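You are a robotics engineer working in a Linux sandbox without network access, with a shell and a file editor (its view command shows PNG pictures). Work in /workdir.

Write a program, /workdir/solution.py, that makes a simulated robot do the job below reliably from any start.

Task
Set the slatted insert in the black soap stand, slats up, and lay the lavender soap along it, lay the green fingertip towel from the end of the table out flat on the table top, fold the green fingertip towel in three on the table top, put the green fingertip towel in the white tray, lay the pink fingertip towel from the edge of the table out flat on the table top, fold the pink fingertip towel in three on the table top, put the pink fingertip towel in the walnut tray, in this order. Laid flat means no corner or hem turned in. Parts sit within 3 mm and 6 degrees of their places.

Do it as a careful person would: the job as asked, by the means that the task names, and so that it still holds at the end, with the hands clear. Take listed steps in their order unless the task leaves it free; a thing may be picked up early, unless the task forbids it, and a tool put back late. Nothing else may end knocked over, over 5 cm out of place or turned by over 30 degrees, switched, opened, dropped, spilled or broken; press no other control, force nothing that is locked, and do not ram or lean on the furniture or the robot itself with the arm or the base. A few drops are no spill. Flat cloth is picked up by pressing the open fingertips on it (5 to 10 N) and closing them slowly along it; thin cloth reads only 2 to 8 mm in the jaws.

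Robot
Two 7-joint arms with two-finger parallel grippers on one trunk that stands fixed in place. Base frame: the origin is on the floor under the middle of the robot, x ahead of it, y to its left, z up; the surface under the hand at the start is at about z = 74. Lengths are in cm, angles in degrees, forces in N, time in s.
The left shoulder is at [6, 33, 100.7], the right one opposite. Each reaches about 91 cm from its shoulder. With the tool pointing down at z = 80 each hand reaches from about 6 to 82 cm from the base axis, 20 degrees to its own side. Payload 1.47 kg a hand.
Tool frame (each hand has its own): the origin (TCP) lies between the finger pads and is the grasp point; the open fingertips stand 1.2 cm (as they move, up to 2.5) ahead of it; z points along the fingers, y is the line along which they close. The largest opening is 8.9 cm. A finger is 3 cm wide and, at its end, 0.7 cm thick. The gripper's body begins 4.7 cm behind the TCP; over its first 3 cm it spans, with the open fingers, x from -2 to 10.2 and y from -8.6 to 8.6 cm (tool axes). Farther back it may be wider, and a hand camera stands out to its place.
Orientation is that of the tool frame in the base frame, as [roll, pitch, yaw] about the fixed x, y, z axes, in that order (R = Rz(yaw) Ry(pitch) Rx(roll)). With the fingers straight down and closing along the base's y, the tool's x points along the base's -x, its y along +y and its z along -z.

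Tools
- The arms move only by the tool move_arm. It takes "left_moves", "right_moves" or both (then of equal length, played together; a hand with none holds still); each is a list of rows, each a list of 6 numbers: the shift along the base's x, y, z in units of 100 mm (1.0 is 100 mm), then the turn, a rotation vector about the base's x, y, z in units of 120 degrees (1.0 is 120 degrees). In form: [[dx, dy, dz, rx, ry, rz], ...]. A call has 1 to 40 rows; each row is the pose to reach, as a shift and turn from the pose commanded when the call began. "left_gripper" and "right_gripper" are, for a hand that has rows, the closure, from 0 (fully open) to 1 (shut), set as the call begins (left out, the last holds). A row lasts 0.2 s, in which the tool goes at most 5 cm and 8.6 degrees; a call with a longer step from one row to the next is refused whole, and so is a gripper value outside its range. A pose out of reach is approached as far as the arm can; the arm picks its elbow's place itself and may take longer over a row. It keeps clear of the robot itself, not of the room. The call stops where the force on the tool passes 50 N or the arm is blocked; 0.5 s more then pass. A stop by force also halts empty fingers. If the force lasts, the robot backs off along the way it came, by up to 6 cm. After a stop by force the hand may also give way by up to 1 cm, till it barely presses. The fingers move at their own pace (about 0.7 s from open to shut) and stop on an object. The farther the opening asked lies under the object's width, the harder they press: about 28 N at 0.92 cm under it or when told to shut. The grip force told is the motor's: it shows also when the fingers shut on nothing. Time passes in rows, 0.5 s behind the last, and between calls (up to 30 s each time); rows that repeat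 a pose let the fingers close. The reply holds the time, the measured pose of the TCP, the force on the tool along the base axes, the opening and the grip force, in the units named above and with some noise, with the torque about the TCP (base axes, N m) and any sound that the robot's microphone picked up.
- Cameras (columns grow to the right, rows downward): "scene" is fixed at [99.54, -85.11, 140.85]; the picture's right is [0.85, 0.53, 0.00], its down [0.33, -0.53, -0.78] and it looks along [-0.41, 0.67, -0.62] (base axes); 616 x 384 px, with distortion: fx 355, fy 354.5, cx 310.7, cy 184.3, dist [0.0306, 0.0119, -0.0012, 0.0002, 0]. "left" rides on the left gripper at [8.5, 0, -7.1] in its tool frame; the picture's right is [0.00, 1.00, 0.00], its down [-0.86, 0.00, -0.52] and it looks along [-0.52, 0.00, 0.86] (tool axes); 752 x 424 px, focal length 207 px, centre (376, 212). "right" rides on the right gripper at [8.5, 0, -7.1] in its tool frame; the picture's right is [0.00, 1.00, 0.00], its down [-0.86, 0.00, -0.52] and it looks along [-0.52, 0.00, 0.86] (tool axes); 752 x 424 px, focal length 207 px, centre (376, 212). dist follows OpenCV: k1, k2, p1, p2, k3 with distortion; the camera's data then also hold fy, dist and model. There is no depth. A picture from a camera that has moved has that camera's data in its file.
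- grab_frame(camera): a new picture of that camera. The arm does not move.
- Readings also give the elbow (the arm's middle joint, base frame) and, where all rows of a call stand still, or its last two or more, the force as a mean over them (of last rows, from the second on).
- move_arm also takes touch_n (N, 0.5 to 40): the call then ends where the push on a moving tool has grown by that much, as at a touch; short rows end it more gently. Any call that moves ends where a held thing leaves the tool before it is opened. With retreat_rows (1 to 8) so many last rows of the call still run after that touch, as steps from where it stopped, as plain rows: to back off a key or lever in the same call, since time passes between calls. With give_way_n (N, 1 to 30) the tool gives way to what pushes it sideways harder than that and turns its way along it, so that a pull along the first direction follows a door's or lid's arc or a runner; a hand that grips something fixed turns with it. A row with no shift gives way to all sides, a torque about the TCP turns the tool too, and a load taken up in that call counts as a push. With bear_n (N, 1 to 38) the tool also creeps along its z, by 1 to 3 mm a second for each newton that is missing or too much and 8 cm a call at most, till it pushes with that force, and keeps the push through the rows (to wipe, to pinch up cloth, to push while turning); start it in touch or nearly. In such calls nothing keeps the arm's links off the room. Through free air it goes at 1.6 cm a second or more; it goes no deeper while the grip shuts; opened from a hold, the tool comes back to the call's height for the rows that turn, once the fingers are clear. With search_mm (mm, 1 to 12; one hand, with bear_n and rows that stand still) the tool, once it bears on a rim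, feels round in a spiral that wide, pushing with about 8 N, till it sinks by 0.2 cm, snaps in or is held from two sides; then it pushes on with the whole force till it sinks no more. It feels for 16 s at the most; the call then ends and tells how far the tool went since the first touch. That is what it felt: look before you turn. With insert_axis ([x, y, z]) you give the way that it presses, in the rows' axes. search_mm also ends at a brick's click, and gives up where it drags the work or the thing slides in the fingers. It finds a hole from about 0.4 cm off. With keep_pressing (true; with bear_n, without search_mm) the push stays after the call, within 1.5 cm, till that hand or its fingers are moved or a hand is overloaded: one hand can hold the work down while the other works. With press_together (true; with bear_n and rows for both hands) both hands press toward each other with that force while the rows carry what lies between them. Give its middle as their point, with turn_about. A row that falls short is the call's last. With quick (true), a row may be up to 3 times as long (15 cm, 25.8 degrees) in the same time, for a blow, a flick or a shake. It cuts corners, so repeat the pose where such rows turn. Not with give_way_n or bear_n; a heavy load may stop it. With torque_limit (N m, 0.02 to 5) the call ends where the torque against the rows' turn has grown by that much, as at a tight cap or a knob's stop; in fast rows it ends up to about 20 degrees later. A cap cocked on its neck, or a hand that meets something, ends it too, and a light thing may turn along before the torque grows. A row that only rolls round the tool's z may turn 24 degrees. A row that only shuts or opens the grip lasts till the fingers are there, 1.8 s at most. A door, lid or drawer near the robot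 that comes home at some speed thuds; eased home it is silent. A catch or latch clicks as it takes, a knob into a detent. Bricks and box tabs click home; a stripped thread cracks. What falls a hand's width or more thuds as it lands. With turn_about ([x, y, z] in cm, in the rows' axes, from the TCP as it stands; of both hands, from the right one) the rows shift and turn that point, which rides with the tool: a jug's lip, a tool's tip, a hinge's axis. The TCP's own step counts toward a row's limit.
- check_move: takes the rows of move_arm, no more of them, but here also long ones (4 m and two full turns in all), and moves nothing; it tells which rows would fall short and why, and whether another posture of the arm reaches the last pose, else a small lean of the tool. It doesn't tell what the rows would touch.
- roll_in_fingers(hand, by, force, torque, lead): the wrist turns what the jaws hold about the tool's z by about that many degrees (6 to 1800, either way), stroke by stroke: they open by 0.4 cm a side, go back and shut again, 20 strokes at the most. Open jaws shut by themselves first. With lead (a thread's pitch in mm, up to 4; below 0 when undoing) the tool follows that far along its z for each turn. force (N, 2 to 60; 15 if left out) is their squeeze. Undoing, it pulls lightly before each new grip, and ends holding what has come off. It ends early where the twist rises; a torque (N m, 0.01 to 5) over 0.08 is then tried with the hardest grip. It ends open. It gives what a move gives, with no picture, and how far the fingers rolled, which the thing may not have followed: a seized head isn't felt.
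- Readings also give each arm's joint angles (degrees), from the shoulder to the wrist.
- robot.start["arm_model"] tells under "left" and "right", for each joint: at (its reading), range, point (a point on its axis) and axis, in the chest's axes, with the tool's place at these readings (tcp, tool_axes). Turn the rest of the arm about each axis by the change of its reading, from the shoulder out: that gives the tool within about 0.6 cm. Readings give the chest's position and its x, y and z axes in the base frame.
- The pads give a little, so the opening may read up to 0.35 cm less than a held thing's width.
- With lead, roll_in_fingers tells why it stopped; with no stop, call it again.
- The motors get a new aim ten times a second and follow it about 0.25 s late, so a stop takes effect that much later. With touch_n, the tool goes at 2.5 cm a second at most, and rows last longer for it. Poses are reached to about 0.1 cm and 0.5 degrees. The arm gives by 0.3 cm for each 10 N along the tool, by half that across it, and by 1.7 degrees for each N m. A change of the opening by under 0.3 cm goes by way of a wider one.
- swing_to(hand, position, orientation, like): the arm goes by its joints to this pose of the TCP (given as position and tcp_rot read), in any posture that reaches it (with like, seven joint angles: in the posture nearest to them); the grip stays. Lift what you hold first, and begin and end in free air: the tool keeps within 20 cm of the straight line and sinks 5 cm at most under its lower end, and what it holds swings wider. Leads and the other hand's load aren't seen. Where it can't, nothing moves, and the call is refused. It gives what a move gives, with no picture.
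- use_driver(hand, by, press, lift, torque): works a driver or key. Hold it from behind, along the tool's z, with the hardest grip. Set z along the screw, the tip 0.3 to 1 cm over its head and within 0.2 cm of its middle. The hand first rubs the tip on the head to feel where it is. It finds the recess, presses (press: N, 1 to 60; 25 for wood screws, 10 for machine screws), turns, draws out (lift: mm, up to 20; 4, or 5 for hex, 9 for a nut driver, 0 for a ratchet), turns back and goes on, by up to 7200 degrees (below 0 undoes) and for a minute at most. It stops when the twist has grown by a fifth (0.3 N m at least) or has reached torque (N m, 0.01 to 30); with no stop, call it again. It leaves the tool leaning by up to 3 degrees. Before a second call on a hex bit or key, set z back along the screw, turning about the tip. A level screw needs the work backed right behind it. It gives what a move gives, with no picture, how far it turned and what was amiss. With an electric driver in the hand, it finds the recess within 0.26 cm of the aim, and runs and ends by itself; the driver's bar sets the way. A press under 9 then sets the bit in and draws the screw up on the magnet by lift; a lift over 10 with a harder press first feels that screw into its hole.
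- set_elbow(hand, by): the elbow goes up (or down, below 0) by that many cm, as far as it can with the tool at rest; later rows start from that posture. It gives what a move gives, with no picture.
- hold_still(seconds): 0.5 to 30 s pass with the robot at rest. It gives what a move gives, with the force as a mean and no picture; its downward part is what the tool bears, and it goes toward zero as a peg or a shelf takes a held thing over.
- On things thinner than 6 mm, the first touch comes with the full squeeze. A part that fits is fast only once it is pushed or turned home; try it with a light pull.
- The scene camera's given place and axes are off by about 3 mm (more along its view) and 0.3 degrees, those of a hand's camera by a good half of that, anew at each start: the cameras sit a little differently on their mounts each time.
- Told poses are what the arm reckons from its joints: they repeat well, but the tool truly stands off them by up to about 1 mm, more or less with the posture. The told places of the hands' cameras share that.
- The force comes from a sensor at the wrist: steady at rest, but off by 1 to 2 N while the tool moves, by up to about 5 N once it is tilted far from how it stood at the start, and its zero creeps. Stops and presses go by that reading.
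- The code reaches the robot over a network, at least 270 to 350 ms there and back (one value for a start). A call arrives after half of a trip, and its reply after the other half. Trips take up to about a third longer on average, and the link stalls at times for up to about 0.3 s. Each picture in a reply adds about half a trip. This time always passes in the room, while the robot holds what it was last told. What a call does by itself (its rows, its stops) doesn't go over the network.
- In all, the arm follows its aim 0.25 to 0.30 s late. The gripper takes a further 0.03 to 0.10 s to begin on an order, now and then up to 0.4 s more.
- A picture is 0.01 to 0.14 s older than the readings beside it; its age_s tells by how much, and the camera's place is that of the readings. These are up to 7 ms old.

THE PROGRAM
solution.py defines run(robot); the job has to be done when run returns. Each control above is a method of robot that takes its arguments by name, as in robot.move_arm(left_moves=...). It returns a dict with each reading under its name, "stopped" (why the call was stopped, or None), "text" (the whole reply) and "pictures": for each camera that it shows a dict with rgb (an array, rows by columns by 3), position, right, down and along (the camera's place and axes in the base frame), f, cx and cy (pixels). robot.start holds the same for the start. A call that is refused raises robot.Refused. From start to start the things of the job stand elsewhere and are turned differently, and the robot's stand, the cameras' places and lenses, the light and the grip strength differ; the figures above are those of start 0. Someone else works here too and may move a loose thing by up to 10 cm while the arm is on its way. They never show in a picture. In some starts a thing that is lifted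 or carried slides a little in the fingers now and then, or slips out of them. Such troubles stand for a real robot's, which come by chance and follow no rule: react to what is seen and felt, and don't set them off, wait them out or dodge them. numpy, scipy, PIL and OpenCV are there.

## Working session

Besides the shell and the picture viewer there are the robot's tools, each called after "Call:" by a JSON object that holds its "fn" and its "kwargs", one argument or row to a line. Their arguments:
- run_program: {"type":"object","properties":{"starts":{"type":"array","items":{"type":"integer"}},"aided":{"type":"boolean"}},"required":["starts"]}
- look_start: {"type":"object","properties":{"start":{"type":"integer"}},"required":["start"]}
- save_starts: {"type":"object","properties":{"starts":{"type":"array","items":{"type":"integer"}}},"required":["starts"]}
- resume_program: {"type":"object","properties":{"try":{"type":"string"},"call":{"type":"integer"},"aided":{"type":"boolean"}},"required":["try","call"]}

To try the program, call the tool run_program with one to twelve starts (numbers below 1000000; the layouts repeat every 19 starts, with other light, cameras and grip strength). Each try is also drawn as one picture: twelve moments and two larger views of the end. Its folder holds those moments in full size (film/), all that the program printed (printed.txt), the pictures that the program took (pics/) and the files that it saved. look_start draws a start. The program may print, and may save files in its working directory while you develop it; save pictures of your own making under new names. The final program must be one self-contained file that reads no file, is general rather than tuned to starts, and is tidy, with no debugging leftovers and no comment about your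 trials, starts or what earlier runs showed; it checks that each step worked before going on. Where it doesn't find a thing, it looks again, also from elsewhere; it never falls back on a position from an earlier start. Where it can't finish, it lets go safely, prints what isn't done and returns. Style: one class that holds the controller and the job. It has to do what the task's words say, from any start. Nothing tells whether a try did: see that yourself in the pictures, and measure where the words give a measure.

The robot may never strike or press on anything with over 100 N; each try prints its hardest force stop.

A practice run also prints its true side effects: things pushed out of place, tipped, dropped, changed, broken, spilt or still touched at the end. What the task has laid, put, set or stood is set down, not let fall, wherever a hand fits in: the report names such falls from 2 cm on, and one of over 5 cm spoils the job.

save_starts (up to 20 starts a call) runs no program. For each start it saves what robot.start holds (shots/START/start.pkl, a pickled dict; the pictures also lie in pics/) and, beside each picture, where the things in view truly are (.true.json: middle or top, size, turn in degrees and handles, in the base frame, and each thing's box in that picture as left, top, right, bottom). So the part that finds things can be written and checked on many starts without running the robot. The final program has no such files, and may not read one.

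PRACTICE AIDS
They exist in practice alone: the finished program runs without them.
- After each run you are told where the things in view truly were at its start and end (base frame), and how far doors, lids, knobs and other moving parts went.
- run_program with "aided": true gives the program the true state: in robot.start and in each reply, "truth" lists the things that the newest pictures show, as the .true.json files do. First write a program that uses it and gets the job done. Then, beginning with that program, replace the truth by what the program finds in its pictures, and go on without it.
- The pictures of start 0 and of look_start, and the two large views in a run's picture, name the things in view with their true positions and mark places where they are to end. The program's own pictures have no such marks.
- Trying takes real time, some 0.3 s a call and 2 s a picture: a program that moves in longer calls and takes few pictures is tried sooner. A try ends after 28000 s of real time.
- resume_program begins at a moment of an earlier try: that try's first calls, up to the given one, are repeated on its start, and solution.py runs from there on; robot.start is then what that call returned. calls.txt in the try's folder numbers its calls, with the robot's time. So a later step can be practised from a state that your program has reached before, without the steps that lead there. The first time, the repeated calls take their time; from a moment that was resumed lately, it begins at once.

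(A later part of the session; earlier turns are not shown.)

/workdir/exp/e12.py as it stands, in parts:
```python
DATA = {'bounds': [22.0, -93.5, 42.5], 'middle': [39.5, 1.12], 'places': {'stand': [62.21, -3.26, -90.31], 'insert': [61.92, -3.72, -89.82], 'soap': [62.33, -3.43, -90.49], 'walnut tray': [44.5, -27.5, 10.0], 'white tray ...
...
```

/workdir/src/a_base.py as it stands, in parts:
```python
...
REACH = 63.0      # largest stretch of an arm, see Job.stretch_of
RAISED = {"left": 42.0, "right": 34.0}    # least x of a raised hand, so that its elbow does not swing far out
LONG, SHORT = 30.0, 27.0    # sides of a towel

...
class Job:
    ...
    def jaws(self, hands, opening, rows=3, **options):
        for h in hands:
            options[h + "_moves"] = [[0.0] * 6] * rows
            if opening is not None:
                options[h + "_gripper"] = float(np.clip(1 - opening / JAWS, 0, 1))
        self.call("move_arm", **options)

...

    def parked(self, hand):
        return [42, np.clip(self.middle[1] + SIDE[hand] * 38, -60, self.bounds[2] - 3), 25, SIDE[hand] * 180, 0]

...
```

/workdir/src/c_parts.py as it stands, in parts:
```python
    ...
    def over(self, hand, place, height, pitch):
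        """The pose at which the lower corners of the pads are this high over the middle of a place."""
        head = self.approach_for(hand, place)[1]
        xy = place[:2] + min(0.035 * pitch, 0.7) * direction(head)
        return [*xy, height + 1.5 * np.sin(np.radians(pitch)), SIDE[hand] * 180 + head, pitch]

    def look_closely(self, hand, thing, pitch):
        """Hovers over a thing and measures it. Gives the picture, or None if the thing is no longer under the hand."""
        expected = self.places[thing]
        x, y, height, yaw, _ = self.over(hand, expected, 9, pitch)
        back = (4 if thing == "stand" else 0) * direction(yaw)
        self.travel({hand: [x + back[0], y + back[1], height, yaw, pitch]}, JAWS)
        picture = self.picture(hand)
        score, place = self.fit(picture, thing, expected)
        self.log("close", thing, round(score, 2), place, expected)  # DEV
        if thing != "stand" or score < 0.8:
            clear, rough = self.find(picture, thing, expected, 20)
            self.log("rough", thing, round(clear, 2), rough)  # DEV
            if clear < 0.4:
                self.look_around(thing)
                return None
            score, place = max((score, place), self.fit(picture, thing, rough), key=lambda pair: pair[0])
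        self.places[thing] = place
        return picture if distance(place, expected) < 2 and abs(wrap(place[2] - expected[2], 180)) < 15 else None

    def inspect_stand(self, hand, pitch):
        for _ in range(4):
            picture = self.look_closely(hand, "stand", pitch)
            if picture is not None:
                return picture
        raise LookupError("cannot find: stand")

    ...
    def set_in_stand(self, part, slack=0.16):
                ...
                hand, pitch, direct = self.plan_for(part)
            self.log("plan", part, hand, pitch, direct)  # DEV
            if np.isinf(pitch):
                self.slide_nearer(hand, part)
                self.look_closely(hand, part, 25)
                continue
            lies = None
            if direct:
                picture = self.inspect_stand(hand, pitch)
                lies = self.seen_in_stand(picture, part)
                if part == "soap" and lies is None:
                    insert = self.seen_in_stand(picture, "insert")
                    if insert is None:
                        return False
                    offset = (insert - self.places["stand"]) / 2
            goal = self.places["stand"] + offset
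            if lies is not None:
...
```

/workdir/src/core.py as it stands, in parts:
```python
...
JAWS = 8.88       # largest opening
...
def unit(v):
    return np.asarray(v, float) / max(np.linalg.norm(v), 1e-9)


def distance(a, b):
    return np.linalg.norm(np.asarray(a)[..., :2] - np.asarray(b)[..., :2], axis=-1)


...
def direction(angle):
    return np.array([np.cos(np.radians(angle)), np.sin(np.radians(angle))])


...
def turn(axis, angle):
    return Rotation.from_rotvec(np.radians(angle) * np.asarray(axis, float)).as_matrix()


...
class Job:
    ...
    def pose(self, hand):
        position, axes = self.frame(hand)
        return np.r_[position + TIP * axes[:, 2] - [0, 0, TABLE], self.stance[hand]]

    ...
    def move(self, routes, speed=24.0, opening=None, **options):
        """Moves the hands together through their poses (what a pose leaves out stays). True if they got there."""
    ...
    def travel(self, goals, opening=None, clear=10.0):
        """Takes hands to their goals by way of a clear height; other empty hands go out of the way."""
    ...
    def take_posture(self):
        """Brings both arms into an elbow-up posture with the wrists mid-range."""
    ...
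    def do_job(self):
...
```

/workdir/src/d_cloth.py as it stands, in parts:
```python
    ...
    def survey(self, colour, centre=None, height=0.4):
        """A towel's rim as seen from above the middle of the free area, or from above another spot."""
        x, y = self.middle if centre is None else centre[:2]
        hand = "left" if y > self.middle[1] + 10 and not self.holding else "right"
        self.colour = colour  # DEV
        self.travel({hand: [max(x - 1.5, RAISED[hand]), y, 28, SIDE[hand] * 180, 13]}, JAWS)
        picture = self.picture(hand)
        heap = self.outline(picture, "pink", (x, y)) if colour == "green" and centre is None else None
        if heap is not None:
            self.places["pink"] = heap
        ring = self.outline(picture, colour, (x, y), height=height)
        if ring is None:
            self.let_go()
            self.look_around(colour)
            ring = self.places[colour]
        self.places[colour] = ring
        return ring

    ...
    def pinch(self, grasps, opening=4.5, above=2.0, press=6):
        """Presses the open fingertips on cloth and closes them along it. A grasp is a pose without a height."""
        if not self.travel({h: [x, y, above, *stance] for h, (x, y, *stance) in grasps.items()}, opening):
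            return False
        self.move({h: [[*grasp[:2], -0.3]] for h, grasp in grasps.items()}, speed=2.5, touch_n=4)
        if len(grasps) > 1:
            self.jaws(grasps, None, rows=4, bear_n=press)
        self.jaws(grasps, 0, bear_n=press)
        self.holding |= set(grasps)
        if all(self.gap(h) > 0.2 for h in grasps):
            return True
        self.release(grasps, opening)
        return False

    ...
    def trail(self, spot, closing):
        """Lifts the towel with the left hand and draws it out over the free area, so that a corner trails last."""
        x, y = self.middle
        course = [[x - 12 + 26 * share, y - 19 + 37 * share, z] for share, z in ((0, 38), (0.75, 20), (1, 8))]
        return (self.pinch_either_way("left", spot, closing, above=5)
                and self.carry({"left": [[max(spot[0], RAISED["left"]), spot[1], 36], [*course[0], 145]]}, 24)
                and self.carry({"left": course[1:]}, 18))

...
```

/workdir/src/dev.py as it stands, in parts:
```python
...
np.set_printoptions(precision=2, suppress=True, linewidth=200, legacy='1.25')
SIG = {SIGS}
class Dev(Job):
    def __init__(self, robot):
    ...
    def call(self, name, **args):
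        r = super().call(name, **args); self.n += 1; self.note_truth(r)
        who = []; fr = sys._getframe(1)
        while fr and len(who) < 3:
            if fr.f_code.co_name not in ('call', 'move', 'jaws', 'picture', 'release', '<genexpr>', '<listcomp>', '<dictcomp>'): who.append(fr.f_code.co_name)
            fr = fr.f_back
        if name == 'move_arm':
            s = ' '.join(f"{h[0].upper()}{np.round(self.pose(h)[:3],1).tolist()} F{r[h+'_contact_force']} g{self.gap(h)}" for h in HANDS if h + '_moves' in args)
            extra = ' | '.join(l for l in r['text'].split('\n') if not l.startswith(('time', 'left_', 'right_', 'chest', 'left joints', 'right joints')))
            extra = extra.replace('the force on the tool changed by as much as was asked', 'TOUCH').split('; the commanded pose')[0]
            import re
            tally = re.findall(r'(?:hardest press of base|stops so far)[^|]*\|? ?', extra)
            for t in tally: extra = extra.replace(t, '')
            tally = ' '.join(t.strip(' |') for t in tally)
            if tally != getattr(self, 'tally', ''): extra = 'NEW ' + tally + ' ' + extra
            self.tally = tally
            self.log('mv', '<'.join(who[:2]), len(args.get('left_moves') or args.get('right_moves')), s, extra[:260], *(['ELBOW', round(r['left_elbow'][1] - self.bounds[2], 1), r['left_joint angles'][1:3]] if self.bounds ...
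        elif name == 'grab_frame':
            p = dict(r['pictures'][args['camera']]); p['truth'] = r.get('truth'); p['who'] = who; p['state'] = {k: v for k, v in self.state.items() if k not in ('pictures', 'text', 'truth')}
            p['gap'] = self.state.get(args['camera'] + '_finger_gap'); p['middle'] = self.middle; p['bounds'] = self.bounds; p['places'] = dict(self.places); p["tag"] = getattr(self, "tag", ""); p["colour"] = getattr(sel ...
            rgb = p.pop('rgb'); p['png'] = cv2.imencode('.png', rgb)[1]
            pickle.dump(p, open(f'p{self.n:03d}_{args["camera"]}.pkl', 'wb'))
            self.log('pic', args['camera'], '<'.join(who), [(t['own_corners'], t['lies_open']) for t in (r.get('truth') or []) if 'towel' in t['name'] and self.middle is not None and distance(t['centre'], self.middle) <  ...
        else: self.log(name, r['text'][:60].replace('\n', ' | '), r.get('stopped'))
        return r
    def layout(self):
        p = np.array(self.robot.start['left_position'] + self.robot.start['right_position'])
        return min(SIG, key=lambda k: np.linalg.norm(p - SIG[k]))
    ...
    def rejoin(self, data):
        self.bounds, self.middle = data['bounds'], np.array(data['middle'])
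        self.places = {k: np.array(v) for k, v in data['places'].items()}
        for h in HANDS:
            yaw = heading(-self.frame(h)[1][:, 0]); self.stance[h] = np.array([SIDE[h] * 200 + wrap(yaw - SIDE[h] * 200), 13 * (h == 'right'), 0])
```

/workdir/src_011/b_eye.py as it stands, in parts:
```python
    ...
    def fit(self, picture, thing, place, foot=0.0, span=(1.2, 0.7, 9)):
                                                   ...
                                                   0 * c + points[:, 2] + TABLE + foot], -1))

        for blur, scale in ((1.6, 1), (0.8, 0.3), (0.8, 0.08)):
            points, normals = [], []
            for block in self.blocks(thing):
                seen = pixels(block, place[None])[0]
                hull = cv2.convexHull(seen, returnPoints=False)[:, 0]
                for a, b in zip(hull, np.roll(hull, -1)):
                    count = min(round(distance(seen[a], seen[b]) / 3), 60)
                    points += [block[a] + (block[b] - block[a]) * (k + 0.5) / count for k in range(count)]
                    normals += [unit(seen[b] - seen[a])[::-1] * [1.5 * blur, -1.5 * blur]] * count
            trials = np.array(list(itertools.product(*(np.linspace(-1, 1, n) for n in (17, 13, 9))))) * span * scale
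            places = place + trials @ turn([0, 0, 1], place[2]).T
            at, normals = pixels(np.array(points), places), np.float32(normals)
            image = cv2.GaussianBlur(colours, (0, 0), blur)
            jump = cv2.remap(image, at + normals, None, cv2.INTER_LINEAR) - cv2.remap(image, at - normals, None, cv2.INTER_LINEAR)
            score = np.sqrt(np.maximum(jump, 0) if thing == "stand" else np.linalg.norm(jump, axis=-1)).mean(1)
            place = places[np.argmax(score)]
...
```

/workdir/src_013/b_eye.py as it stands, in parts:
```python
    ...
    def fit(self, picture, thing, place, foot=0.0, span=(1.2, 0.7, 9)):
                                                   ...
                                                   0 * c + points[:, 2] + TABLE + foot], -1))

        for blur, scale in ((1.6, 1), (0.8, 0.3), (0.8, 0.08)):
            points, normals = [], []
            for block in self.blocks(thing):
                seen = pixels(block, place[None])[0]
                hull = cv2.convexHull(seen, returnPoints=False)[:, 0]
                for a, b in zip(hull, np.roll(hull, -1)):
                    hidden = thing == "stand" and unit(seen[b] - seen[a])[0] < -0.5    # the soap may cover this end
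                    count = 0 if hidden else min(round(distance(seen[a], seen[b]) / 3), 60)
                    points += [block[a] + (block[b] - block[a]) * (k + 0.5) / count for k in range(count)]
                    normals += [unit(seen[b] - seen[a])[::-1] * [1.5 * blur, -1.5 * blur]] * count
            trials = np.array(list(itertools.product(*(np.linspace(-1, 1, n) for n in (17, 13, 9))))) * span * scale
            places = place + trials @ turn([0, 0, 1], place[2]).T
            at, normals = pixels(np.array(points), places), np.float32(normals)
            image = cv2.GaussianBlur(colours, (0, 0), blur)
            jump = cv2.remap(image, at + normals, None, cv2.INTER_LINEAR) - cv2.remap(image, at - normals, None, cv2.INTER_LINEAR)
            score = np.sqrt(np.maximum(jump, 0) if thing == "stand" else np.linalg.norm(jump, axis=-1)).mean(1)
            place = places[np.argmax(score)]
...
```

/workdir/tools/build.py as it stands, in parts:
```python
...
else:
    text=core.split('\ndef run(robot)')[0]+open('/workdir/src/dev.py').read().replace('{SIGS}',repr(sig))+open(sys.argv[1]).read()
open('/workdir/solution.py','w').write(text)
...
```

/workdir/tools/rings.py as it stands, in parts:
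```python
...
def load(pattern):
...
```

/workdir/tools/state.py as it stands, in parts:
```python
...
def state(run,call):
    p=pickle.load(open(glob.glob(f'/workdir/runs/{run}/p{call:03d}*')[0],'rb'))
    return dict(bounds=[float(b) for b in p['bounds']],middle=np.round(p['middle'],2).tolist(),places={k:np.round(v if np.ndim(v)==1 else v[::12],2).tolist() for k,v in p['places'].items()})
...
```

View /workdir/view/a.png

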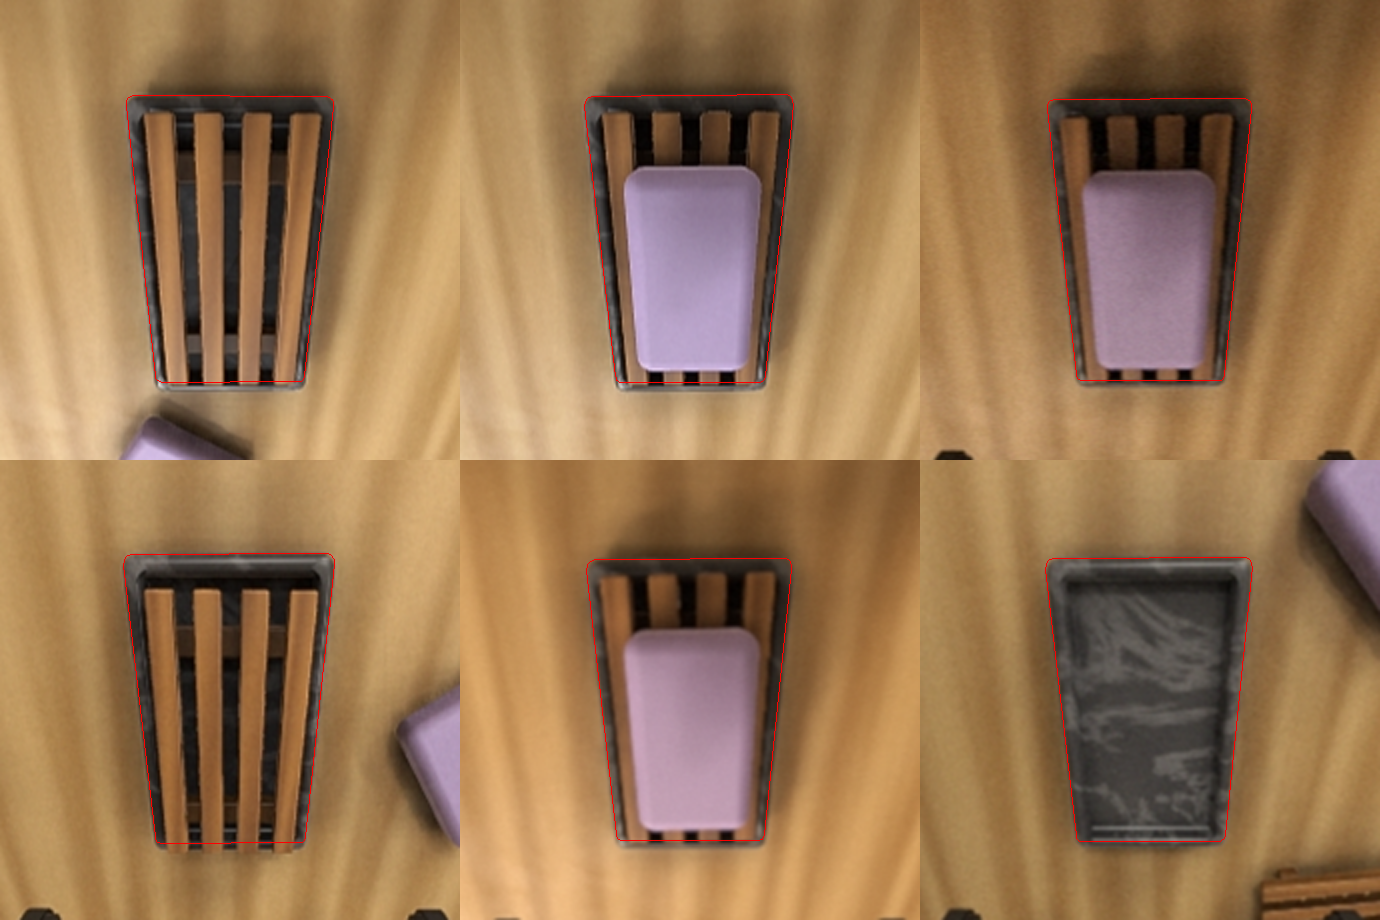

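```bash
cd /workdir && cat tools/kin.py | head -40; python3 - <<'E'
import pickle
d=pickle.load(open('/workdir/shots/0/start.pkl','rb'))
print(d['arm_model']['left'])
E
```

```text
import numpy as np, pickle
from scipy.spatial.transform import Rotation as Rot
from scipy.optimize import least_squares
import sys; sys.path.insert(0,'/workdir')
from lab import ori
S=pickle.load(open('/workdir/shots/0/start.pkl','rb'))
CH=np.array([0,0,100.71])
def rod(a,t):
    K=np.array([[0,-a[2],a[1]],[a[2],0,-a[0]],[-a[1],a[0],0]]); return np.eye(3)+np.sin(t)*K+(1-np.cos(t))*K@K
def fk(h,q,all=False):
    m=S['arm_model'][h]; R=np.eye(3); t=np.zeros(3); pts=[]; ax=[]
    for i in range(7):
        p=np.array(m['point'][i]); a=np.array(m['axis'][i]); a/=np.linalg.norm(a)
        pts.append(R@p+t+CH); ax.append(R@a)
        Ri=rod(a,np.radians(q[i]-m['at'][i]))
        t=R@(p-Ri@p)+t; R=R@Ri
    P=R@np.array(m['tcp'])+t+CH; T=R@np.array(m['tool_axes']).T
    return (P,T,np.array(pts),np.array(ax)) if all else (P,T)
def ik(h,p,R,q0=None,it=60):
    m=S['arm_model'][h]; q=np.array(m['at'] if q0 is None else q0,float); rg=np.array(m['range'])
    for _ in range(it):
        P,T,pts,ax=fk(h,q,True)
        e=np.r_[p-P,30*Rot.from_matrix(R@T.T).as_rotvec()]
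        if np.linalg.norm(e)<0.02: break
        J=np.r_[np.cross(ax,P-pts).T,30*ax.T]
        e*=min(1,8/np.linalg.norm(e))
        q=np.clip(q+np.degrees(J.T@np.linalg.solve(J@J.T+4*np.eye(6),e)),rg[:,0],rg[:,1])
    P,T=fk(h,q)
    return q,np.linalg.norm(np.r_[p-P,30*Rot.from_matrix(R@T.T).as_rotvec()])
if __name__=='__main__':
    for h in ['left','right']:
        print(h,fk(h,[26.8, 28.3, 13.4, 119.0, -11.4, 33.7, -131.7] if h=='left' else [-87.9, 43.7, 117.7, 124.5, -38.4, 81.4, -135.5]))
    for z in [76,85,100,115,125]:
      for pitch in [-30,0,15,30,45,60,90]:
        q=None
        for r in range(45,110):
            q,e=ik('right',np.array([6+r,-33,z]),ori(0,pitch),q)
            if e>0.2: break
        print(z,pitch,r-1,end=' | ')
      print()
{'at': [36.45, -24.29, -15.56, 121.73, -6.4, 81.83, -156.89], 'range': [[-175.0, 175.0], [-116.0, 118.0], [-175.0, 175.0], [-3.0, 181.0], [-175.0, 175.0], [-95.0, 178.0], [-175.0, 175.0]], 'point': [[6.0, 33.0, 0.0], [6.0, 33.0, 0.0], [-3.7, 40.16, 26.71], [0.85, 38.55, 28.79], [33.37, 25.61, 31.54], [33.37, 25.61, 31.54], [40.36, 22.62, 21.83]], 'axis': [[0.0, 0.0, -1.0], [0.5941, 0.8044, 0.0], [0.3309, -0.2444, -0.9115], [0.3757, 0.9202, -0.1103], [-0.9103, 0.3887, 0.1423], [0.3927, 0.9197, 0.0], [0.0001, 0.0, 1.0]], 'slides': [False, False, False, False, False, False, False], 'tcp': [40.36, 22.62, 6.85], 'tool_axes': [[-1.0, 0.0002, 0.0001], [0.0002, 1.0, 0.0], [-0.0001, 0.0, -1.0]]}
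```

```bash
cd /workdir && python3 - <<'E'
p='src/dev.py'; s=open(p).read()
s=s.replace("""*(['ELBOW', round(r['left_elbow'][1] - self.bounds[2], 1), r['left_joint angles'][1:3]] if self.bounds and r['left_elbow'][1] > self.bounds[2] + 12 else []))""",
"""*(['ELBOW', round(self.heel() - self.bounds[2], 1), r['left_joint angles'][:4]] if self.bounds and self.heel() > self.bounds[2] + 17 else []))""")
s=s.replace("""    def layout(self):""","""    def heel(self):
        m = ARM; R = np.eye(3); t = np.zeros(3); q = self.state['left_joint angles']
        for i in range(4):
            Ri = turn(unit(m['axis'][i]), q[i] - m['at'][i]); p = np.array(m['point'][i]); t = R @ (p - Ri @ p) + t; R = R @ Ri
        p, a = R @ m['point'][4] + t, R @ unit(m['axis'][4]); e = np.array(self.state['left_elbow']) - [0, 0, 100.71]
        return (p + a * ((e - p) @ a))[1]
    def layout(self):""")
import pickle
m=pickle.load(open('/workdir/shots/0/start.pkl','rb'))['arm_model']['left']
s=s.replace("SIG = {SIGS}","SIG = {SIGS}\nARM = %r"%{k:m[k] for k in ('at','point','axis')})
open(p,'w').write(s)

p='src/b_eye.py'; s=open(p).read()
s=s.replace("""                    hidden = thing == "stand" and unit(seen[b] - seen[a])[0] < -0.5    # the soap may cover this end
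                    count = 0 if hidden else min(round(distance(seen[a], seen[b]) / 3), 60)
""","""                    count = min(round(distance(seen[a], seen[b]) / 3), 60)
""")
open(p,'w').write(s)
p='src/c_parts.py'; s=open(p).read()
s=s.replace("""    def look_closely(self, hand, thing, pitch):""","""    def look_closely(self, hand, thing, pitch, back=0.0):""")
s=s.replace("""        x, y, height, yaw, _ = self.over(hand, expected, 9, pitch)
        back = (4 if thing == "stand" else 0) * direction(yaw)
        self.travel({hand: [x + back[0], y + back[1], height, yaw, pitch]}, JAWS)
""","""        pose = self.over(hand, expected, 9, pitch)
        self.travel({hand: [*(pose[:2] + back * direction(pose[3])), *pose[2:]]}, JAWS)
""")
s=s.replace("""    def inspect_stand(self, hand, pitch):
        for _ in range(4):
            picture = self.look_closely(hand, "stand", pitch)
""","""    def inspect_stand(self, hand):
        \"\"\"Measures the stand with the camera right above it, where errors of height and size cancel out.\"\"\"
        for _ in range(4):
            picture = self.look_closely(hand, "stand", 13, back=6.6)
""")
s=s.replace("self.inspect_stand(hand, pitch)","self.inspect_stand(hand)")
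open(p,'w').write(s)
E
python3 tools/state.py 027_start94 103 > exp/d94.py
cat exp/d94.py > exp/e15.py; cat >> exp/e15.py <<'E'
class X(Dev):
    def rep(self):
        print(np.round(self.pose('left')[:4]), np.round(self.state['left_joint angles'][:4]), 'elbow', round(self.state['left_elbow'][1]), 'heel', round(self.heel(), 1))
def run(robot):
    J = X(robot); J.rejoin(DATA); J.stance['right'][1] = 0; J.rep()
    J.move({'left': [[27.9, -9.2, 10]], 'right': [[28, -31.7, 10]]})
    a = J.pose('left'); b = np.array([50, 17.5, 25, 180, 0, 0])
    for s in (0.25, 0.5, 0.75, 1):
        J.move({'left': [a + s * (b - a)]}); J.rep()
    for g in ([46, 17.5, 25], [42, 17.5, 25], [42, 8, 28, 180, 13], [42, 8, 36, 180, 0], [50, 17.5, 25, 180]):
        J.move({'left': [g]}); J.rep()
    J.take_posture(); J.rep()
E
python3 tools/build.py exp/e15.py
```

```text
(no output)
```

Call:
{"fn": "resume_program", "kwargs": {
  "try": "027_start94",
  "call": 98,
  "aided": true
}}

```text
start 94: the program ran to its end; ended at 257 s after 13 calls; force stops 0; side effects: none; picture: runs/029_start94/film.png
truly, at the start (base frame, cm): slatted insert middle [57.6, -6.4, 74.8], turned 76.0 degrees; lavender soap middle [71.3, -34.7, 75.1], turned -65.0 degrees; fingertip towel middle [58.7, 10.4, 76.5], its own corners [[63.6, 9.6, 74.3], [58.5, 1.5, 74.3], [51.8, 2.4, 74.3], [66.7, 14.7, 74.3]], 23% lying open; table top top [65.0, -45.5, 74.0], turned -90.0 degrees; tray white top [48.5, -67.9, 74.6], turned 4.0 degrees; fingertip towel middle [35.0, 8.2, 76.0], its own corners [[38.3, 15.8, 74.3], [44.0, 7.9, 74.3], [23.0, 3.2, 74.3], [36.1, 13.5, 76.7]], 34% lying open; tray walnut top [43.1, -49.1, 74.6], turned -4.0 degrees; walnut tray middle [43.1, -49.1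, 75.3], turned -4.0 degrees; soap stand middle [62.0, -23.5, 74.9], turned -90.0 degrees; white tray middle [48.5, -67.9, 75.3], turned 4.0 degrees
truly, at the end (base frame, cm): slatted insert middle [62.0, -23.3, 75.8], turned 90.0 degrees; lavender soap middle [62.0, -23.4, 77.8], turned 90.0 degrees; fingertip towel middle [38.2, -20.7, 74.3], its own corners [[53.2, -7.3, 74.4], [23.9, -7.7, 74.8], [23.0, -33.6, 74.3], [52.4, -33.8, 75.3]], 98% lying open; table top top [65.0, -45.5, 74.0], turned -90.0 degrees; tray white top [48.5, -67.9, 74.6], turned 4.0 degrees; fingertip towel middle [35.0, 8.2, 76.0], its own corners [[38.3, 15.8, 74.3], [44.0, 7.9, 74.3], [23.0, 3.2, 74.3], [36.1, 13.5, 76.7]], 34% lying open; tray walnut top [43.1, -49.1, 74.6], turned -4.0 degrees; soap stand middle [62.0, -23.5, 74.9], turned -90.0 degrees; walnut tray middle [43.1, -49.1, 75.3], turned -4.0 degrees
[ 28.  -9.   1. 270.] [ 73.  20. -10. 127.] elbow 19 heel 13.3
[ 33.  -2.  14. 248.] [ 67.   1. -14. 127.] elbow 28 heel 24.6
[ 39.   4.  17. 225.] [ 61.  -5. -19. 127.] elbow 32 heel 29.0
[ 45.  11.  21. 203.] [ 56.  -6. -25. 121.] elbow 33 heel 31.3
[ 50.  18.  25. 180.] [ 51.  -3. -31. 112.] elbow 32 heel 31.6
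[ 46.  17.  25. 180.] [ 58. -12. -34. 119.] elbow 36 heel 35.5
[ 43.  17.  25. 180.] [ 51. -16. -25. 124.] elbow 37 heel 36.9
[ 42.   8.  28. 180.] [ 54. -17. -12. 124.] elbow 37 heel 35.5
[ 42.   8.  36. 180.] [ 53.  -7. -16.  99.] elbow 33 heel 33.0
[ 50.  17.  25. 180.] [ 44.  -2. -25. 111.] elbow 32 heel 31.1
[ 44.  22.  28. 180.] [ 15. -16.   1. 121.] elbow 34 heel 33.1
```

```bash
cd /workdir && cut -c1-260 runs/029_start94/log.txt | sed -n 5,12p; ls runs/027_start94/film | head -20; python3 - <<'E'
import cv2,glob,numpy as np
f=sorted(glob.glob('/workdir/runs/027_start94/film/*'))
a=cv2.imread(f[-1]); b=cv2.imread(f[5]); print(a.shape,b.shape,f[-1],f[5])
h=480; r=lambda i:cv2.resize(i,(int(i.shape[1]*h/i.shape[0]),h))
cv2.imwrite('/workdir/view/a.png',np.hstack([r(a),r(b)]))
E
```

```text
[  11 242.0 #5] mv run<<module> 3 L[50.0, 17.5, 25.1] F[-0.6, 0.0, -0.2] g4.48 
[  12 243.1 #6] mv run<<module> 1 L[45.9, 17.4, 25.0] F[-0.8, 0.4, -0.4] g4.48 
[  14 245.2 #7] mv run<<module> 1 L[42.7, 17.3, 24.9] F[0.1, -0.3, 0.0] g4.48 NEW stops so far: 1 the left forearm leant on something, up to 47 N | stopped in row 1 (left hand): the arm was blocked (forearm on something outside)
[  16 246.7 #8] mv run<<module> 3 L[42.0, 7.9, 28.0] F[-0.4, 0.3, 0.0] g4.48 
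[  17 247.9 #9] mv run<<module> 2 L[41.9, 8.0, 36.0] F[-0.1, -0.1, -0.5] g4.48 
[  20 250.3 #10] mv run<<module> 4 L[50.1, 17.5, 25.1] F[-0.1, -0.1, -0.4] g4.48 
[  23 252.8 #11] swing_to time: 252.8 | left_position: [44.0, 21.97, 104.03] | left_tcp_ro None
[  25 254.7 #12] mv take_posture<run 5 R[28.0, -31.8, 17.9] F[-0.2, -0.3, 0.2] g4.48 
00_0s.png
01_35s.png
02_57s.png
03_77s.png
04_99s.png
05_127s.png
06_161s.png
07_203s.png
08_255s.png
09_303s.png
10_384s.png
11_457s.png
(400, 640, 3) (400, 640, 3) /workdir/runs/027_start94/film/11_457s.png /workdir/runs/027_start94/film/05_127s.png
```

View /workdir/view/a.png

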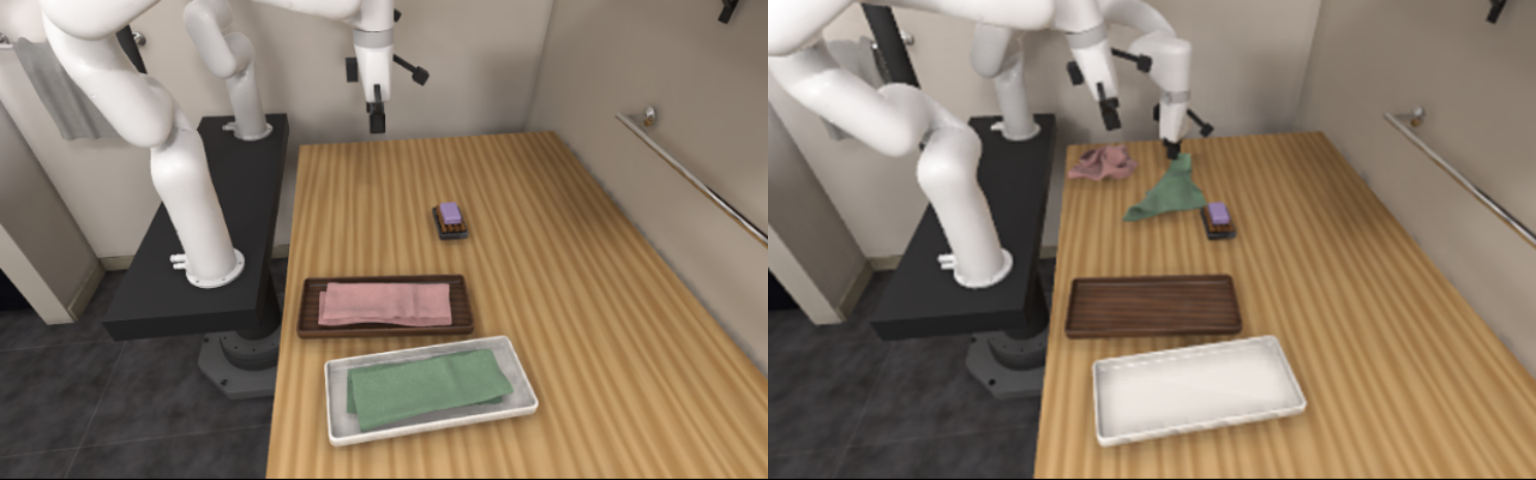

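```bash
cd /workdir && python3 - <<'E'
p='src/a_base.py'; s=open(p).read()
s=s.replace("""RAISED = {"left": 42.0, "right": 34.0}    # least x of a raised hand, so that its elbow does not swing far out
""","")
s=s.replace("""    def parked(self, hand):
        return [42, np.clip""","""    def least_x(self, hand):
        \"\"\"How far ahead a raised hand keeps, or its elbow would swing out past the table's end, where a wall may be.\"\"\"
        return max(42, 72 - self.bounds[2]) if hand == "left" else 34

    def parked(self, hand):
        return [max(42, self.least_x(hand)), np.clip""")
open(p,'w').write(s)
p='src/d_cloth.py'; s=open(p).read()
s=s.replace("RAISED[hand]","self.least_x(hand)").replace('RAISED["left"]','self.least_x("left")')
s=s.replace("""        self.jaws(grasps, 0, bear_n=press)
""","""        for stage in (5, 3, 0) if opening > 5 else (0,):
            self.jaws(grasps, stage, bear_n=press)
""")
open(p,'w').write(s)
p='src/dev.py'; s=open(p).read()
s=s.replace("self.heel() > self.bounds[2] + 17","self.heel() > self.bounds[2] + 10.8")
open(p,'w').write(s)
E
grep -n RAISED src/[a-f]_*.py
cat > exp/e16.py <<'E'
class X(Dev):
    def put_away(self, colour): return True
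def run(robot):
    J = X(robot); J.do_job(); print(round(J.state['time']))
E
python3 tools/build.py exp/e16.py; cat tools/t_ring.py | head -30
```

```text
import sys,glob,pickle; sys.path.insert(0,'tools'); sys.path.insert(0,'src')
from ortho import loadp
from core import *
np.set_printoptions(precision=1,suppress=True,linewidth=200)
J=Job.__new__(Job); J.log=lambda *a:None; n=0
for d in sorted(glob.glob(sys.argv[1])):
    for f in sorted(glob.glob(d+'/p*.pkl')):
        p=pickle.load(open(f,'rb'))
        if p['colour']!='pink' or not (p['who'][0]=='survey' or 'lies_in_tray' in p['who']): continue
        p=loadp(f); J.bounds=p['bounds']; J.places=p['places']; c=np.array(p['position'][:2])-[5,0]
        ring=J.outline(p,'pink',c); n+=1
        tw=[t for t in p['truth'] if 'towel' in t['name']]
        if ring is None:
            if any(distance(t['centre'],c)<15 for t in tw): print(f[9:],'none')
            continue
        e=[(cv2.convexHull(np.float32(t['corners'])[:,:2].copy()),t) for t in tw]
        worst=min(max(-cv2.pointPolygonTest(h,tuple(map(float,q)),True) for q in ring[::6]) for h,t in e) if e else 99
        inside=(J.off(ring,'walnut tray')<0).mean()
        if worst>5 and inside>0.02: print(f[9:],p['who'][:2],round(worst,1),round(inside,2),round(J.area(ring),2))
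print(n)
```

Call:
{"fn": "run_program", "kwargs": {
  "starts": [92,93,95,96,98,100,101,102],
  "aided": true
}}

```text
start 92: the program ran to its end; ended at 818 s after 453 calls; force stops 0; side effects: none; picture: runs/030_start92/film.png
truly, at the start (base frame, cm): slatted insert middle [57.8, 4.4, 74.8], turned -104.0 degrees; lavender soap middle [71.4, -23.4, 75.1], turned -45.0 degrees; fingertip towel middle [63.7, 25.4, 76.5], its own corners [[68.5, 24.6, 74.3], [63.5, 16.5, 74.3], [56.8, 17.4, 74.3], [71.7, 29.7, 74.3]], 23% lying open; table top top [70.0, -30.5, 74.0], turned -90.0 degrees; tray white top [49.0, -53.4, 74.6], turned -8.0 degrees; fingertip towel middle [44.2, 26.4, 76.0], its own corners [[47.2, 34.3, 74.3], [53.9, 25.6, 74.3], [31.8, 23.1, 74.3], [45.5, 31.4, 75.5]], 35% lying open; tray walnut top [47.3, -31.2, 74.6], turned -5.0 degrees; walnut tray middle [47.3, -31.2, 75.3], turned -5.0 degrees; soap stand middle [67.0, -8.5, 74.9], turned -90.0 degrees; white tray middle [49.0, -53.4, 75.3], turned -8.0 degrees
truly, at the end (base frame, cm): slatted insert middle [67.1, -8.3, 75.8], turned -86.0 degrees; lavender soap middle [69.8, -17.7, 75.1], turned 15.0 degrees; fingertip towel middle [63.7, 25.4, 76.5], its own corners [[68.5, 24.6, 74.3], [63.5, 16.5, 74.3], [56.8, 17.4, 74.3], [71.7, 29.7, 74.3]], 23% lying open; table top top [70.0, -30.5, 74.0], turned -90.0 degrees; tray white top [49.0, -53.4, 74.6], turned -8.0 degrees; fingertip towel middle [44.2, 26.4, 76.0], its own corners [[47.2, 34.3, 74.3], [53.9, 25.6, 74.3], [31.8, 23.1, 74.3], [45.5, 31.4, 75.5]], 35% lying open; tray walnut top [47.3, -31.2, 74.6], turned -5.0 degrees; walnut tray middle [47.3, -31.2, 75.3], turned -5.0 degrees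; soap stand middle [67.1, -8.5, 74.9], turned -86.0 degrees; white tray middle [49.0, -53.4, 75.3], turned -8.0 degrees
Not done: set the insert in the stand and lay the soap on it
Not done: lay out, fold and put away the green towel
Not done: lay out, fold and put away the pink towel
Not done: leave the soap in its place
818

start 93: the program ran to its end; ended at 202 s after 120 calls; force stops 0; side effects: none; picture: runs/030_start93/film.png
truly, at the start (base frame, cm): slatted insert middle [65.1, -9.0, 74.8], turned -173.0 degrees; lavender soap middle [77.4, -13.0, 75.1], turned -122.0 degrees; fingertip towel middle [63.7, 35.4, 76.5], its own corners [[68.5, 34.6, 74.3], [63.5, 26.5, 74.3], [56.8, 27.4, 74.3], [71.7, 39.7, 74.3]], 23% lying open; table top top [70.0, -20.5, 74.0], turned -90.0 degrees; tray white top [48.8, -41.3, 74.6], turned -2.0 degrees; fingertip towel middle [44.9, 37.8, 75.8], its own corners [[48.0, 45.1, 74.3], [54.6, 35.6, 74.3], [32.8, 35.0, 74.3], [46.4, 42.2, 75.8]], 36% lying open; tray walnut top [50.9, -23.0, 74.6], turned 3.0 degrees; walnut tray middle [50.9, -23.0, 75.3], turned 3.0 degrees; soap stand middle [67.0, 1.5, 74.9], turned -90.0 degrees; white tray middle [48.8, -41.3, 75.3], turned -2.0 degrees
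truly, at the end (base frame, cm): slatted insert middle [66.7, 1.6, 75.8], turned -91.0 degrees; lavender soap middle [66.8, 1.5, 77.8], turned -91.0 degrees; fingertip towel middle [63.7, 35.4, 76.5], its own corners [[68.5, 34.6, 74.3], [63.5, 26.5, 74.3], [56.8, 27.4, 74.3], [71.7, 39.7, 74.3]], 23% lying open; table top top [70.0, -20.5, 74.0], turned -90.0 degrees; tray white top [48.8, -41.3, 74.6], turned -2.0 degrees; fingertip towel middle [44.9, 37.8, 75.8], its own corners [[48.0, 45.1, 74.3], [54.6, 35.6, 74.3], [32.8, 35.0, 74.3], [46.4, 42.2, 75.8]], 36% lying open; tray walnut top [50.9, -23.0, 74.6], turned 3.0 degrees; walnut tray middle [50.9, -23.0, 75.3], turned 3.0 degrees; white tray middle [48.8, -41.3, 75.3], turned -2.0 degrees; soap stand middle [66.7, 1.5, 74.9], turned -91.0 degrees
202

start 95: the program ran to its end; ended at 266 s after 145 calls; force stops 0; side effects: none; picture: runs/030_start95/film.png
truly, at the start (base frame, cm): slatted insert middle [81.0, 1.1, 74.8], turned 19.0 degrees; lavender soap middle [64.5, -19.9, 75.1], turned -33.0 degrees; fingertip towel middle [63.7, 25.4, 76.5], its own corners [[68.5, 24.6, 74.3], [63.5, 16.5, 74.3], [56.8, 17.4, 74.3], [71.7, 29.7, 74.3]], 23% lying open; table top top [70.0, -30.5, 74.0], turned -90.0 degrees; tray white top [54.7, -52.9, 74.6], turned -2.0 degrees; fingertip towel middle [40.0, 23.2, 76.0], its own corners [[43.3, 30.8, 74.3], [49.0, 22.9, 74.3], [28.0, 18.2, 74.3], [41.1, 28.5, 76.7]], 34% lying open; tray walnut top [48.0, -33.2, 74.6], turned 2.0 degrees; walnut tray middle [48.0, -33.2, 75.3], turned 2.0 degrees; soap stand middle [67.0, -8.5, 74.9], turned -90.0 degrees; white tray middle [54.7, -52.9, 75.3], turned -2.0 degrees
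truly, at the end (base frame, cm): slatted insert middle [66.0, -8.5, 75.8], turned 89.0 degrees; lavender soap middle [66.0, -8.3, 77.8], turned 89.0 degrees; fingertip towel middle [63.7, 25.4, 76.5], its own corners [[68.5, 24.6, 74.3], [63.5, 16.5, 74.3], [56.8, 17.4, 74.3], [71.7, 29.7, 74.3]], 23% lying open; table top top [70.0, -30.5, 74.0], turned -90.0 degrees; tray white top [54.7, -52.9, 74.6], turned -2.0 degrees; fingertip towel middle [40.0, 23.2, 76.0], its own corners [[43.3, 30.8, 74.3], [49.0, 22.9, 74.3], [28.0, 18.2, 74.3], [41.1, 28.5, 76.7]], 34% lying open; tray walnut top [48.0, -33.2, 74.6], turned 2.0 degrees; walnut tray middle [48.0, -33.2, 75.3], turned 2.0 degrees; soap stand middle [66.1, -8.5, 74.9], turned -91.0 degrees; white tray middle [54.7, -52.9, 75.3], turned -2.0 degrees
266

start 96: the program ran to its end; ended at 238 s after 133 calls; force stops 0; side effects: none; picture: runs/030_start96/film.png
truly, at the start (base frame, cm): slatted insert middle [58.0, -18.4, 74.8], turned 95.0 degrees; lavender soap middle [72.3, 10.1, 75.1], turned 106.0 degrees; fingertip towel middle [63.7, 25.3, 76.5], its own corners [[68.6, 24.5, 74.3], [63.5, 16.4, 74.3], [56.8, 17.4, 74.3], [71.7, 29.6, 74.3]], 23% lying open; table top top [70.0, -30.5, 74.0], turned -90.0 degrees; tray white top [51.9, -54.0, 74.6], turned 0.0 degrees; fingertip towel middle [40.0, 23.2, 76.0], its own corners [[43.3, 30.8, 74.3], [49.0, 22.9, 74.3], [28.0, 18.2, 74.3], [41.1, 28.4, 76.7]], 34% lying open; tray walnut top [49.9, -34.3, 74.6], turned -5.0 degrees; walnut tray middle [49.9, -34.3, 75.3], turned -5.0 degrees; soap stand middle [67.0, -8.5, 74.9], turned -90.0 degrees; white tray middle [51.9, -54.0, 75.3], turned 0.0 degrees
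truly, at the end (base frame, cm): slatted insert middle [66.6, -8.6, 75.8], turned 91.0 degrees; lavender soap middle [66.6, -8.4, 77.8], turned 90.0 degrees; fingertip towel middle [63.7, 25.3, 76.5], its own corners [[68.6, 24.5, 74.3], [63.5, 16.4, 74.3], [56.8, 17.4, 74.3], [71.7, 29.6, 74.3]], 23% lying open; table top top [70.0, -30.5, 74.0], turned -90.0 degrees; tray white top [51.9, -54.0, 74.6], turned 0.0 degrees; fingertip towel middle [40.0, 23.2, 76.0], its own corners [[43.3, 30.8, 74.3], [49.0, 22.9, 74.3], [28.0, 18.2, 74.3], [41.1, 28.4, 76.7]], 34% lying open; tray walnut top [49.9, -34.3, 74.6], turned -5.0 degrees; walnut tray middle [49.9, -34.3, 75.3], turned -5.0 degrees; soap stand middle [66.5, -8.5, 74.9], turned -89.0 degrees; white tray middle [51.9, -54.0, 75.3], turned 0.0 degrees
238

start 98: the program ran to its end; ended at 175 s after 90 calls; force stops 0; side effects: none; picture: runs/030_start98/film.png
truly, at the start (base frame, cm): slatted insert middle [79.4, 11.5, 74.8], turned 10.0 degrees; lavender soap middle [70.8, -9.5, 75.1], turned 151.0 degrees; fingertip towel middle [58.7, 30.4, 76.5], its own corners [[63.5, 29.6, 74.3], [58.5, 21.5, 74.3], [51.8, 22.4, 74.3], [66.7, 34.7, 74.3]], 23% lying open; table top top [65.0, -25.5, 74.0], turned -90.0 degrees; tray white top [49.1, -48.5, 74.6], turned -5.0 degrees; fingertip towel middle [35.0, 28.2, 76.0], its own corners [[38.3, 35.8, 74.3], [44.0, 27.9, 74.3], [23.0, 23.2, 74.3], [36.1, 33.5, 76.7]], 34% lying open; tray walnut top [44.9, -28.6, 74.6], turned 1.0 degrees; walnut tray middle [44.9, -28.6, 75.3], turned 1.0 degrees; soap stand middle [62.0, -3.5, 74.9], turned -90.0 degrees; white tray middle [49.1, -48.5, 75.3], turned -5.0 degrees
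truly, at the end (base frame, cm): slatted insert middle [62.0, -3.4, 75.8], turned 91.0 degrees; lavender soap middle [62.0, -3.2, 77.8], turned -89.0 degrees; fingertip towel middle [58.7, 30.4, 76.5], its own corners [[63.5, 29.6, 74.3], [58.5, 21.5, 74.3], [51.8, 22.4, 74.3], [66.7, 34.7, 74.3]], 23% lying open; table top top [65.0, -25.5, 74.0], turned -90.0 degrees; tray white top [49.1, -48.5, 74.6], turned -5.0 degrees; fingertip towel middle [35.0, 28.2, 76.0], its own corners [[38.3, 35.8, 74.3], [44.0, 27.9, 74.3], [23.0, 23.2, 74.3], [36.1, 33.5, 76.7]], 34% lying open; tray walnut top [44.9, -28.6, 74.6], turned 1.0 degrees; walnut tray middle [44.9, -28.6, 75.3], turned 1.0 degrees; soap stand middle [62.0, -3.5, 74.9], turned -90.0 degrees; white tray middle [49.1, -48.5, 75.3], turned -5.0 degrees
175

start 100: the program ran to its end; ended at 111 s after 57 calls; force stops 0; side effects: none; picture: runs/030_start100/film.png
truly, at the start (base frame, cm): slatted insert middle [61.5, 18.3, 74.8], turned -45.0 degrees; lavender soap middle [76.0, 10.2, 75.1], turned 77.0 degrees; fingertip towel middle [63.7, 35.4, 76.5], its own corners [[68.5, 34.6, 74.3], [63.5, 26.5, 74.3], [56.8, 27.4, 74.3], [71.7, 39.7, 74.3]], 23% lying open; table top top [70.0, -20.5, 74.0], turned -90.0 degrees; tray white top [52.7, -42.6, 74.6], turned 3.0 degrees; fingertip towel middle [40.0, 33.2, 76.0], its own corners [[43.3, 40.8, 74.3], [49.0, 32.9, 74.3], [28.0, 28.2, 74.3], [41.1, 38.5, 76.7]], 34% lying open; tray walnut top [50.4, -22.9, 74.6], turned 7.0 degrees; walnut tray middle [50.4, -22.9, 75.3], turned 7.0 degrees; soap stand middle [67.0, 1.5, 74.9], turned -90.0 degrees
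truly, at the end (base frame, cm): slatted insert middle [67.1, 1.4, 75.8], turned -90.0 degrees; lavender soap middle [67.1, 1.3, 77.8], turned -90.0 degrees; fingertip towel middle [63.7, 35.4, 76.5], its own corners [[68.5, 34.6, 74.3], [63.5, 26.5, 74.3], [56.8, 27.4, 74.3], [71.7, 39.7, 74.3]], 23% lying open; table top top [70.0, -20.5, 74.0], turned -90.0 degrees; tray white top [52.7, -42.6, 74.6], turned 3.0 degrees; fingertip towel middle [40.0, 33.2, 76.0], its own corners [[43.3, 40.8, 74.3], [49.0, 32.9, 74.3], [28.0, 28.2, 74.3], [41.1, 38.5, 76.7]], 34% lying open; tray walnut top [50.4, -22.9, 74.6], turned 7.0 degrees; walnut tray middle [50.4, -22.9, 75.3], turned 7.0 degrees; white tray middle [52.7, -42.6, 75.3], turned 3.0 degrees; soap stand middle [67.0, 1.5, 74.9], turned -90.0 degrees
111

start 101: the program ran to its end; ended at 463 s after 280 calls; force stops 0; side effects: none; picture: runs/030_start101/film.png
truly, at the start (base frame, cm): slatted insert middle [58.6, 11.9, 74.8], turned -173.0 degrees; lavender soap middle [60.3, -15.9, 75.1], turned 179.0 degrees; fingertip towel middle [58.7, 30.4, 76.5], its own corners [[63.5, 29.6, 74.3], [58.5, 21.5, 74.3], [51.8, 22.4, 74.3], [66.7, 34.7, 74.3]], 23% lying open; table top top [65.0, -25.5, 74.0], turned -90.0 degrees; tray white top [47.8, -47.3, 74.6], turned 1.0 degrees; fingertip towel middle [40.1, 32.0, 75.9], its own corners [[41.8, 39.4, 74.3], [49.5, 31.0, 74.3], [27.6, 28.3, 74.3], [40.6, 37.1, 77.5]], 35% lying open; tray walnut top [44.8, -29.6, 74.6], turned -2.0 degrees; soap stand middle [62.0, -3.5, 74.9], turned -90.0 degrees; walnut tray middle [44.8, -29.6, 75.3], turned -2.0 degrees
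truly, at the end (base frame, cm): slatted insert middle [62.0, -3.4, 75.8], turned -90.0 degrees; lavender soap middle [62.0, -3.6, 77.8], turned -90.0 degrees; fingertip towel middle [58.7, 30.4, 76.5], its own corners [[63.5, 29.6, 74.3], [58.5, 21.5, 74.3], [51.8, 22.4, 74.3], [66.7, 34.7, 74.3]], 23% lying open; table top top [65.0, -25.5, 74.0], turned -90.0 degrees; tray white top [47.8, -47.3, 74.6], turned 1.0 degrees; fingertip towel middle [40.1, 32.0, 75.9], its own corners [[41.8, 39.4, 74.3], [49.5, 31.0, 74.3], [27.6, 28.3, 74.3], [40.6, 37.1, 77.5]], 35% lying open; tray walnut top [44.8, -29.6, 74.6], turned -2.0 degrees; walnut tray middle [44.8, -29.6, 75.3], turned -2.0 degrees; white tray middle [47.8, -47.3, 75.3], turned 1.0 degrees; soap stand middle [62.0, -3.5, 74.9], turned -89.0 degrees
463

start 102: the program ran to its end; ended at 124 s after 59 calls; force stops 0; side effects: none; picture: runs/030_start102/film.png
truly, at the start (base frame, cm): slatted insert middle [79.6, 5.3, 74.8], turned 53.0 degrees; lavender soap middle [57.4, 2.6, 75.1], turned -6.0 degrees; fingertip towel middle [63.7, 35.3, 76.5], its own corners [[68.6, 34.5, 74.3], [63.5, 26.4, 74.3], [56.8, 27.4, 74.3], [71.7, 39.6, 74.3]], 23% lying open; table top top [70.0, -20.5, 74.0], turned -90.0 degrees; tray white top [47.1, -42.2, 74.6], turned 4.0 degrees; fingertip towel middle [40.0, 33.2, 76.0], its own corners [[43.3, 40.8, 74.3], [49.0, 32.9, 74.3], [28.0, 28.2, 74.3], [41.1, 38.4, 76.7]], 34% lying open; tray walnut top [49.6, -22.2, 74.6], turned -2.0 degrees; walnut tray middle [49.6, -22.2, 75.3], turned -2.0 degrees; soap stand middle [67.0, 1.5, 74.9], turned -90.0 degrees; white tray middle [47.1, -42.2, 75.3], turned 4.0 degrees
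truly, at the end (base frame, cm): slatted insert middle [67.0, 1.5, 75.8], turned -90.0 degrees; lavender soap middle [67.1, 1.5, 77.8], turned -90.0 degrees; fingertip towel middle [63.7, 35.3, 76.5], its own corners [[68.6, 34.5, 74.3], [63.5, 26.4, 74.3], [56.8, 27.4, 74.3], [71.7, 39.6, 74.3]], 23% lying open; table top top [70.0, -20.5, 74.0], turned -90.0 degrees; tray white top [47.1, -42.2, 74.6], turned 4.0 degrees; fingertip towel middle [40.0, 33.2, 76.0], its own corners [[43.3, 40.8, 74.3], [49.0, 32.9, 74.3], [28.0, 28.2, 74.3], [41.1, 38.4, 76.7]], 34% lying open; tray walnut top [49.6, -22.2, 74.6], turned -2.0 degrees; walnut tray middle [49.6, -22.2, 75.3], turned -2.0 degrees; white tray middle [47.1, -42.2, 75.3], turned 4.0 degrees; soap stand middle [66.9, 1.5, 74.9], turned -90.0 degrees
124
```

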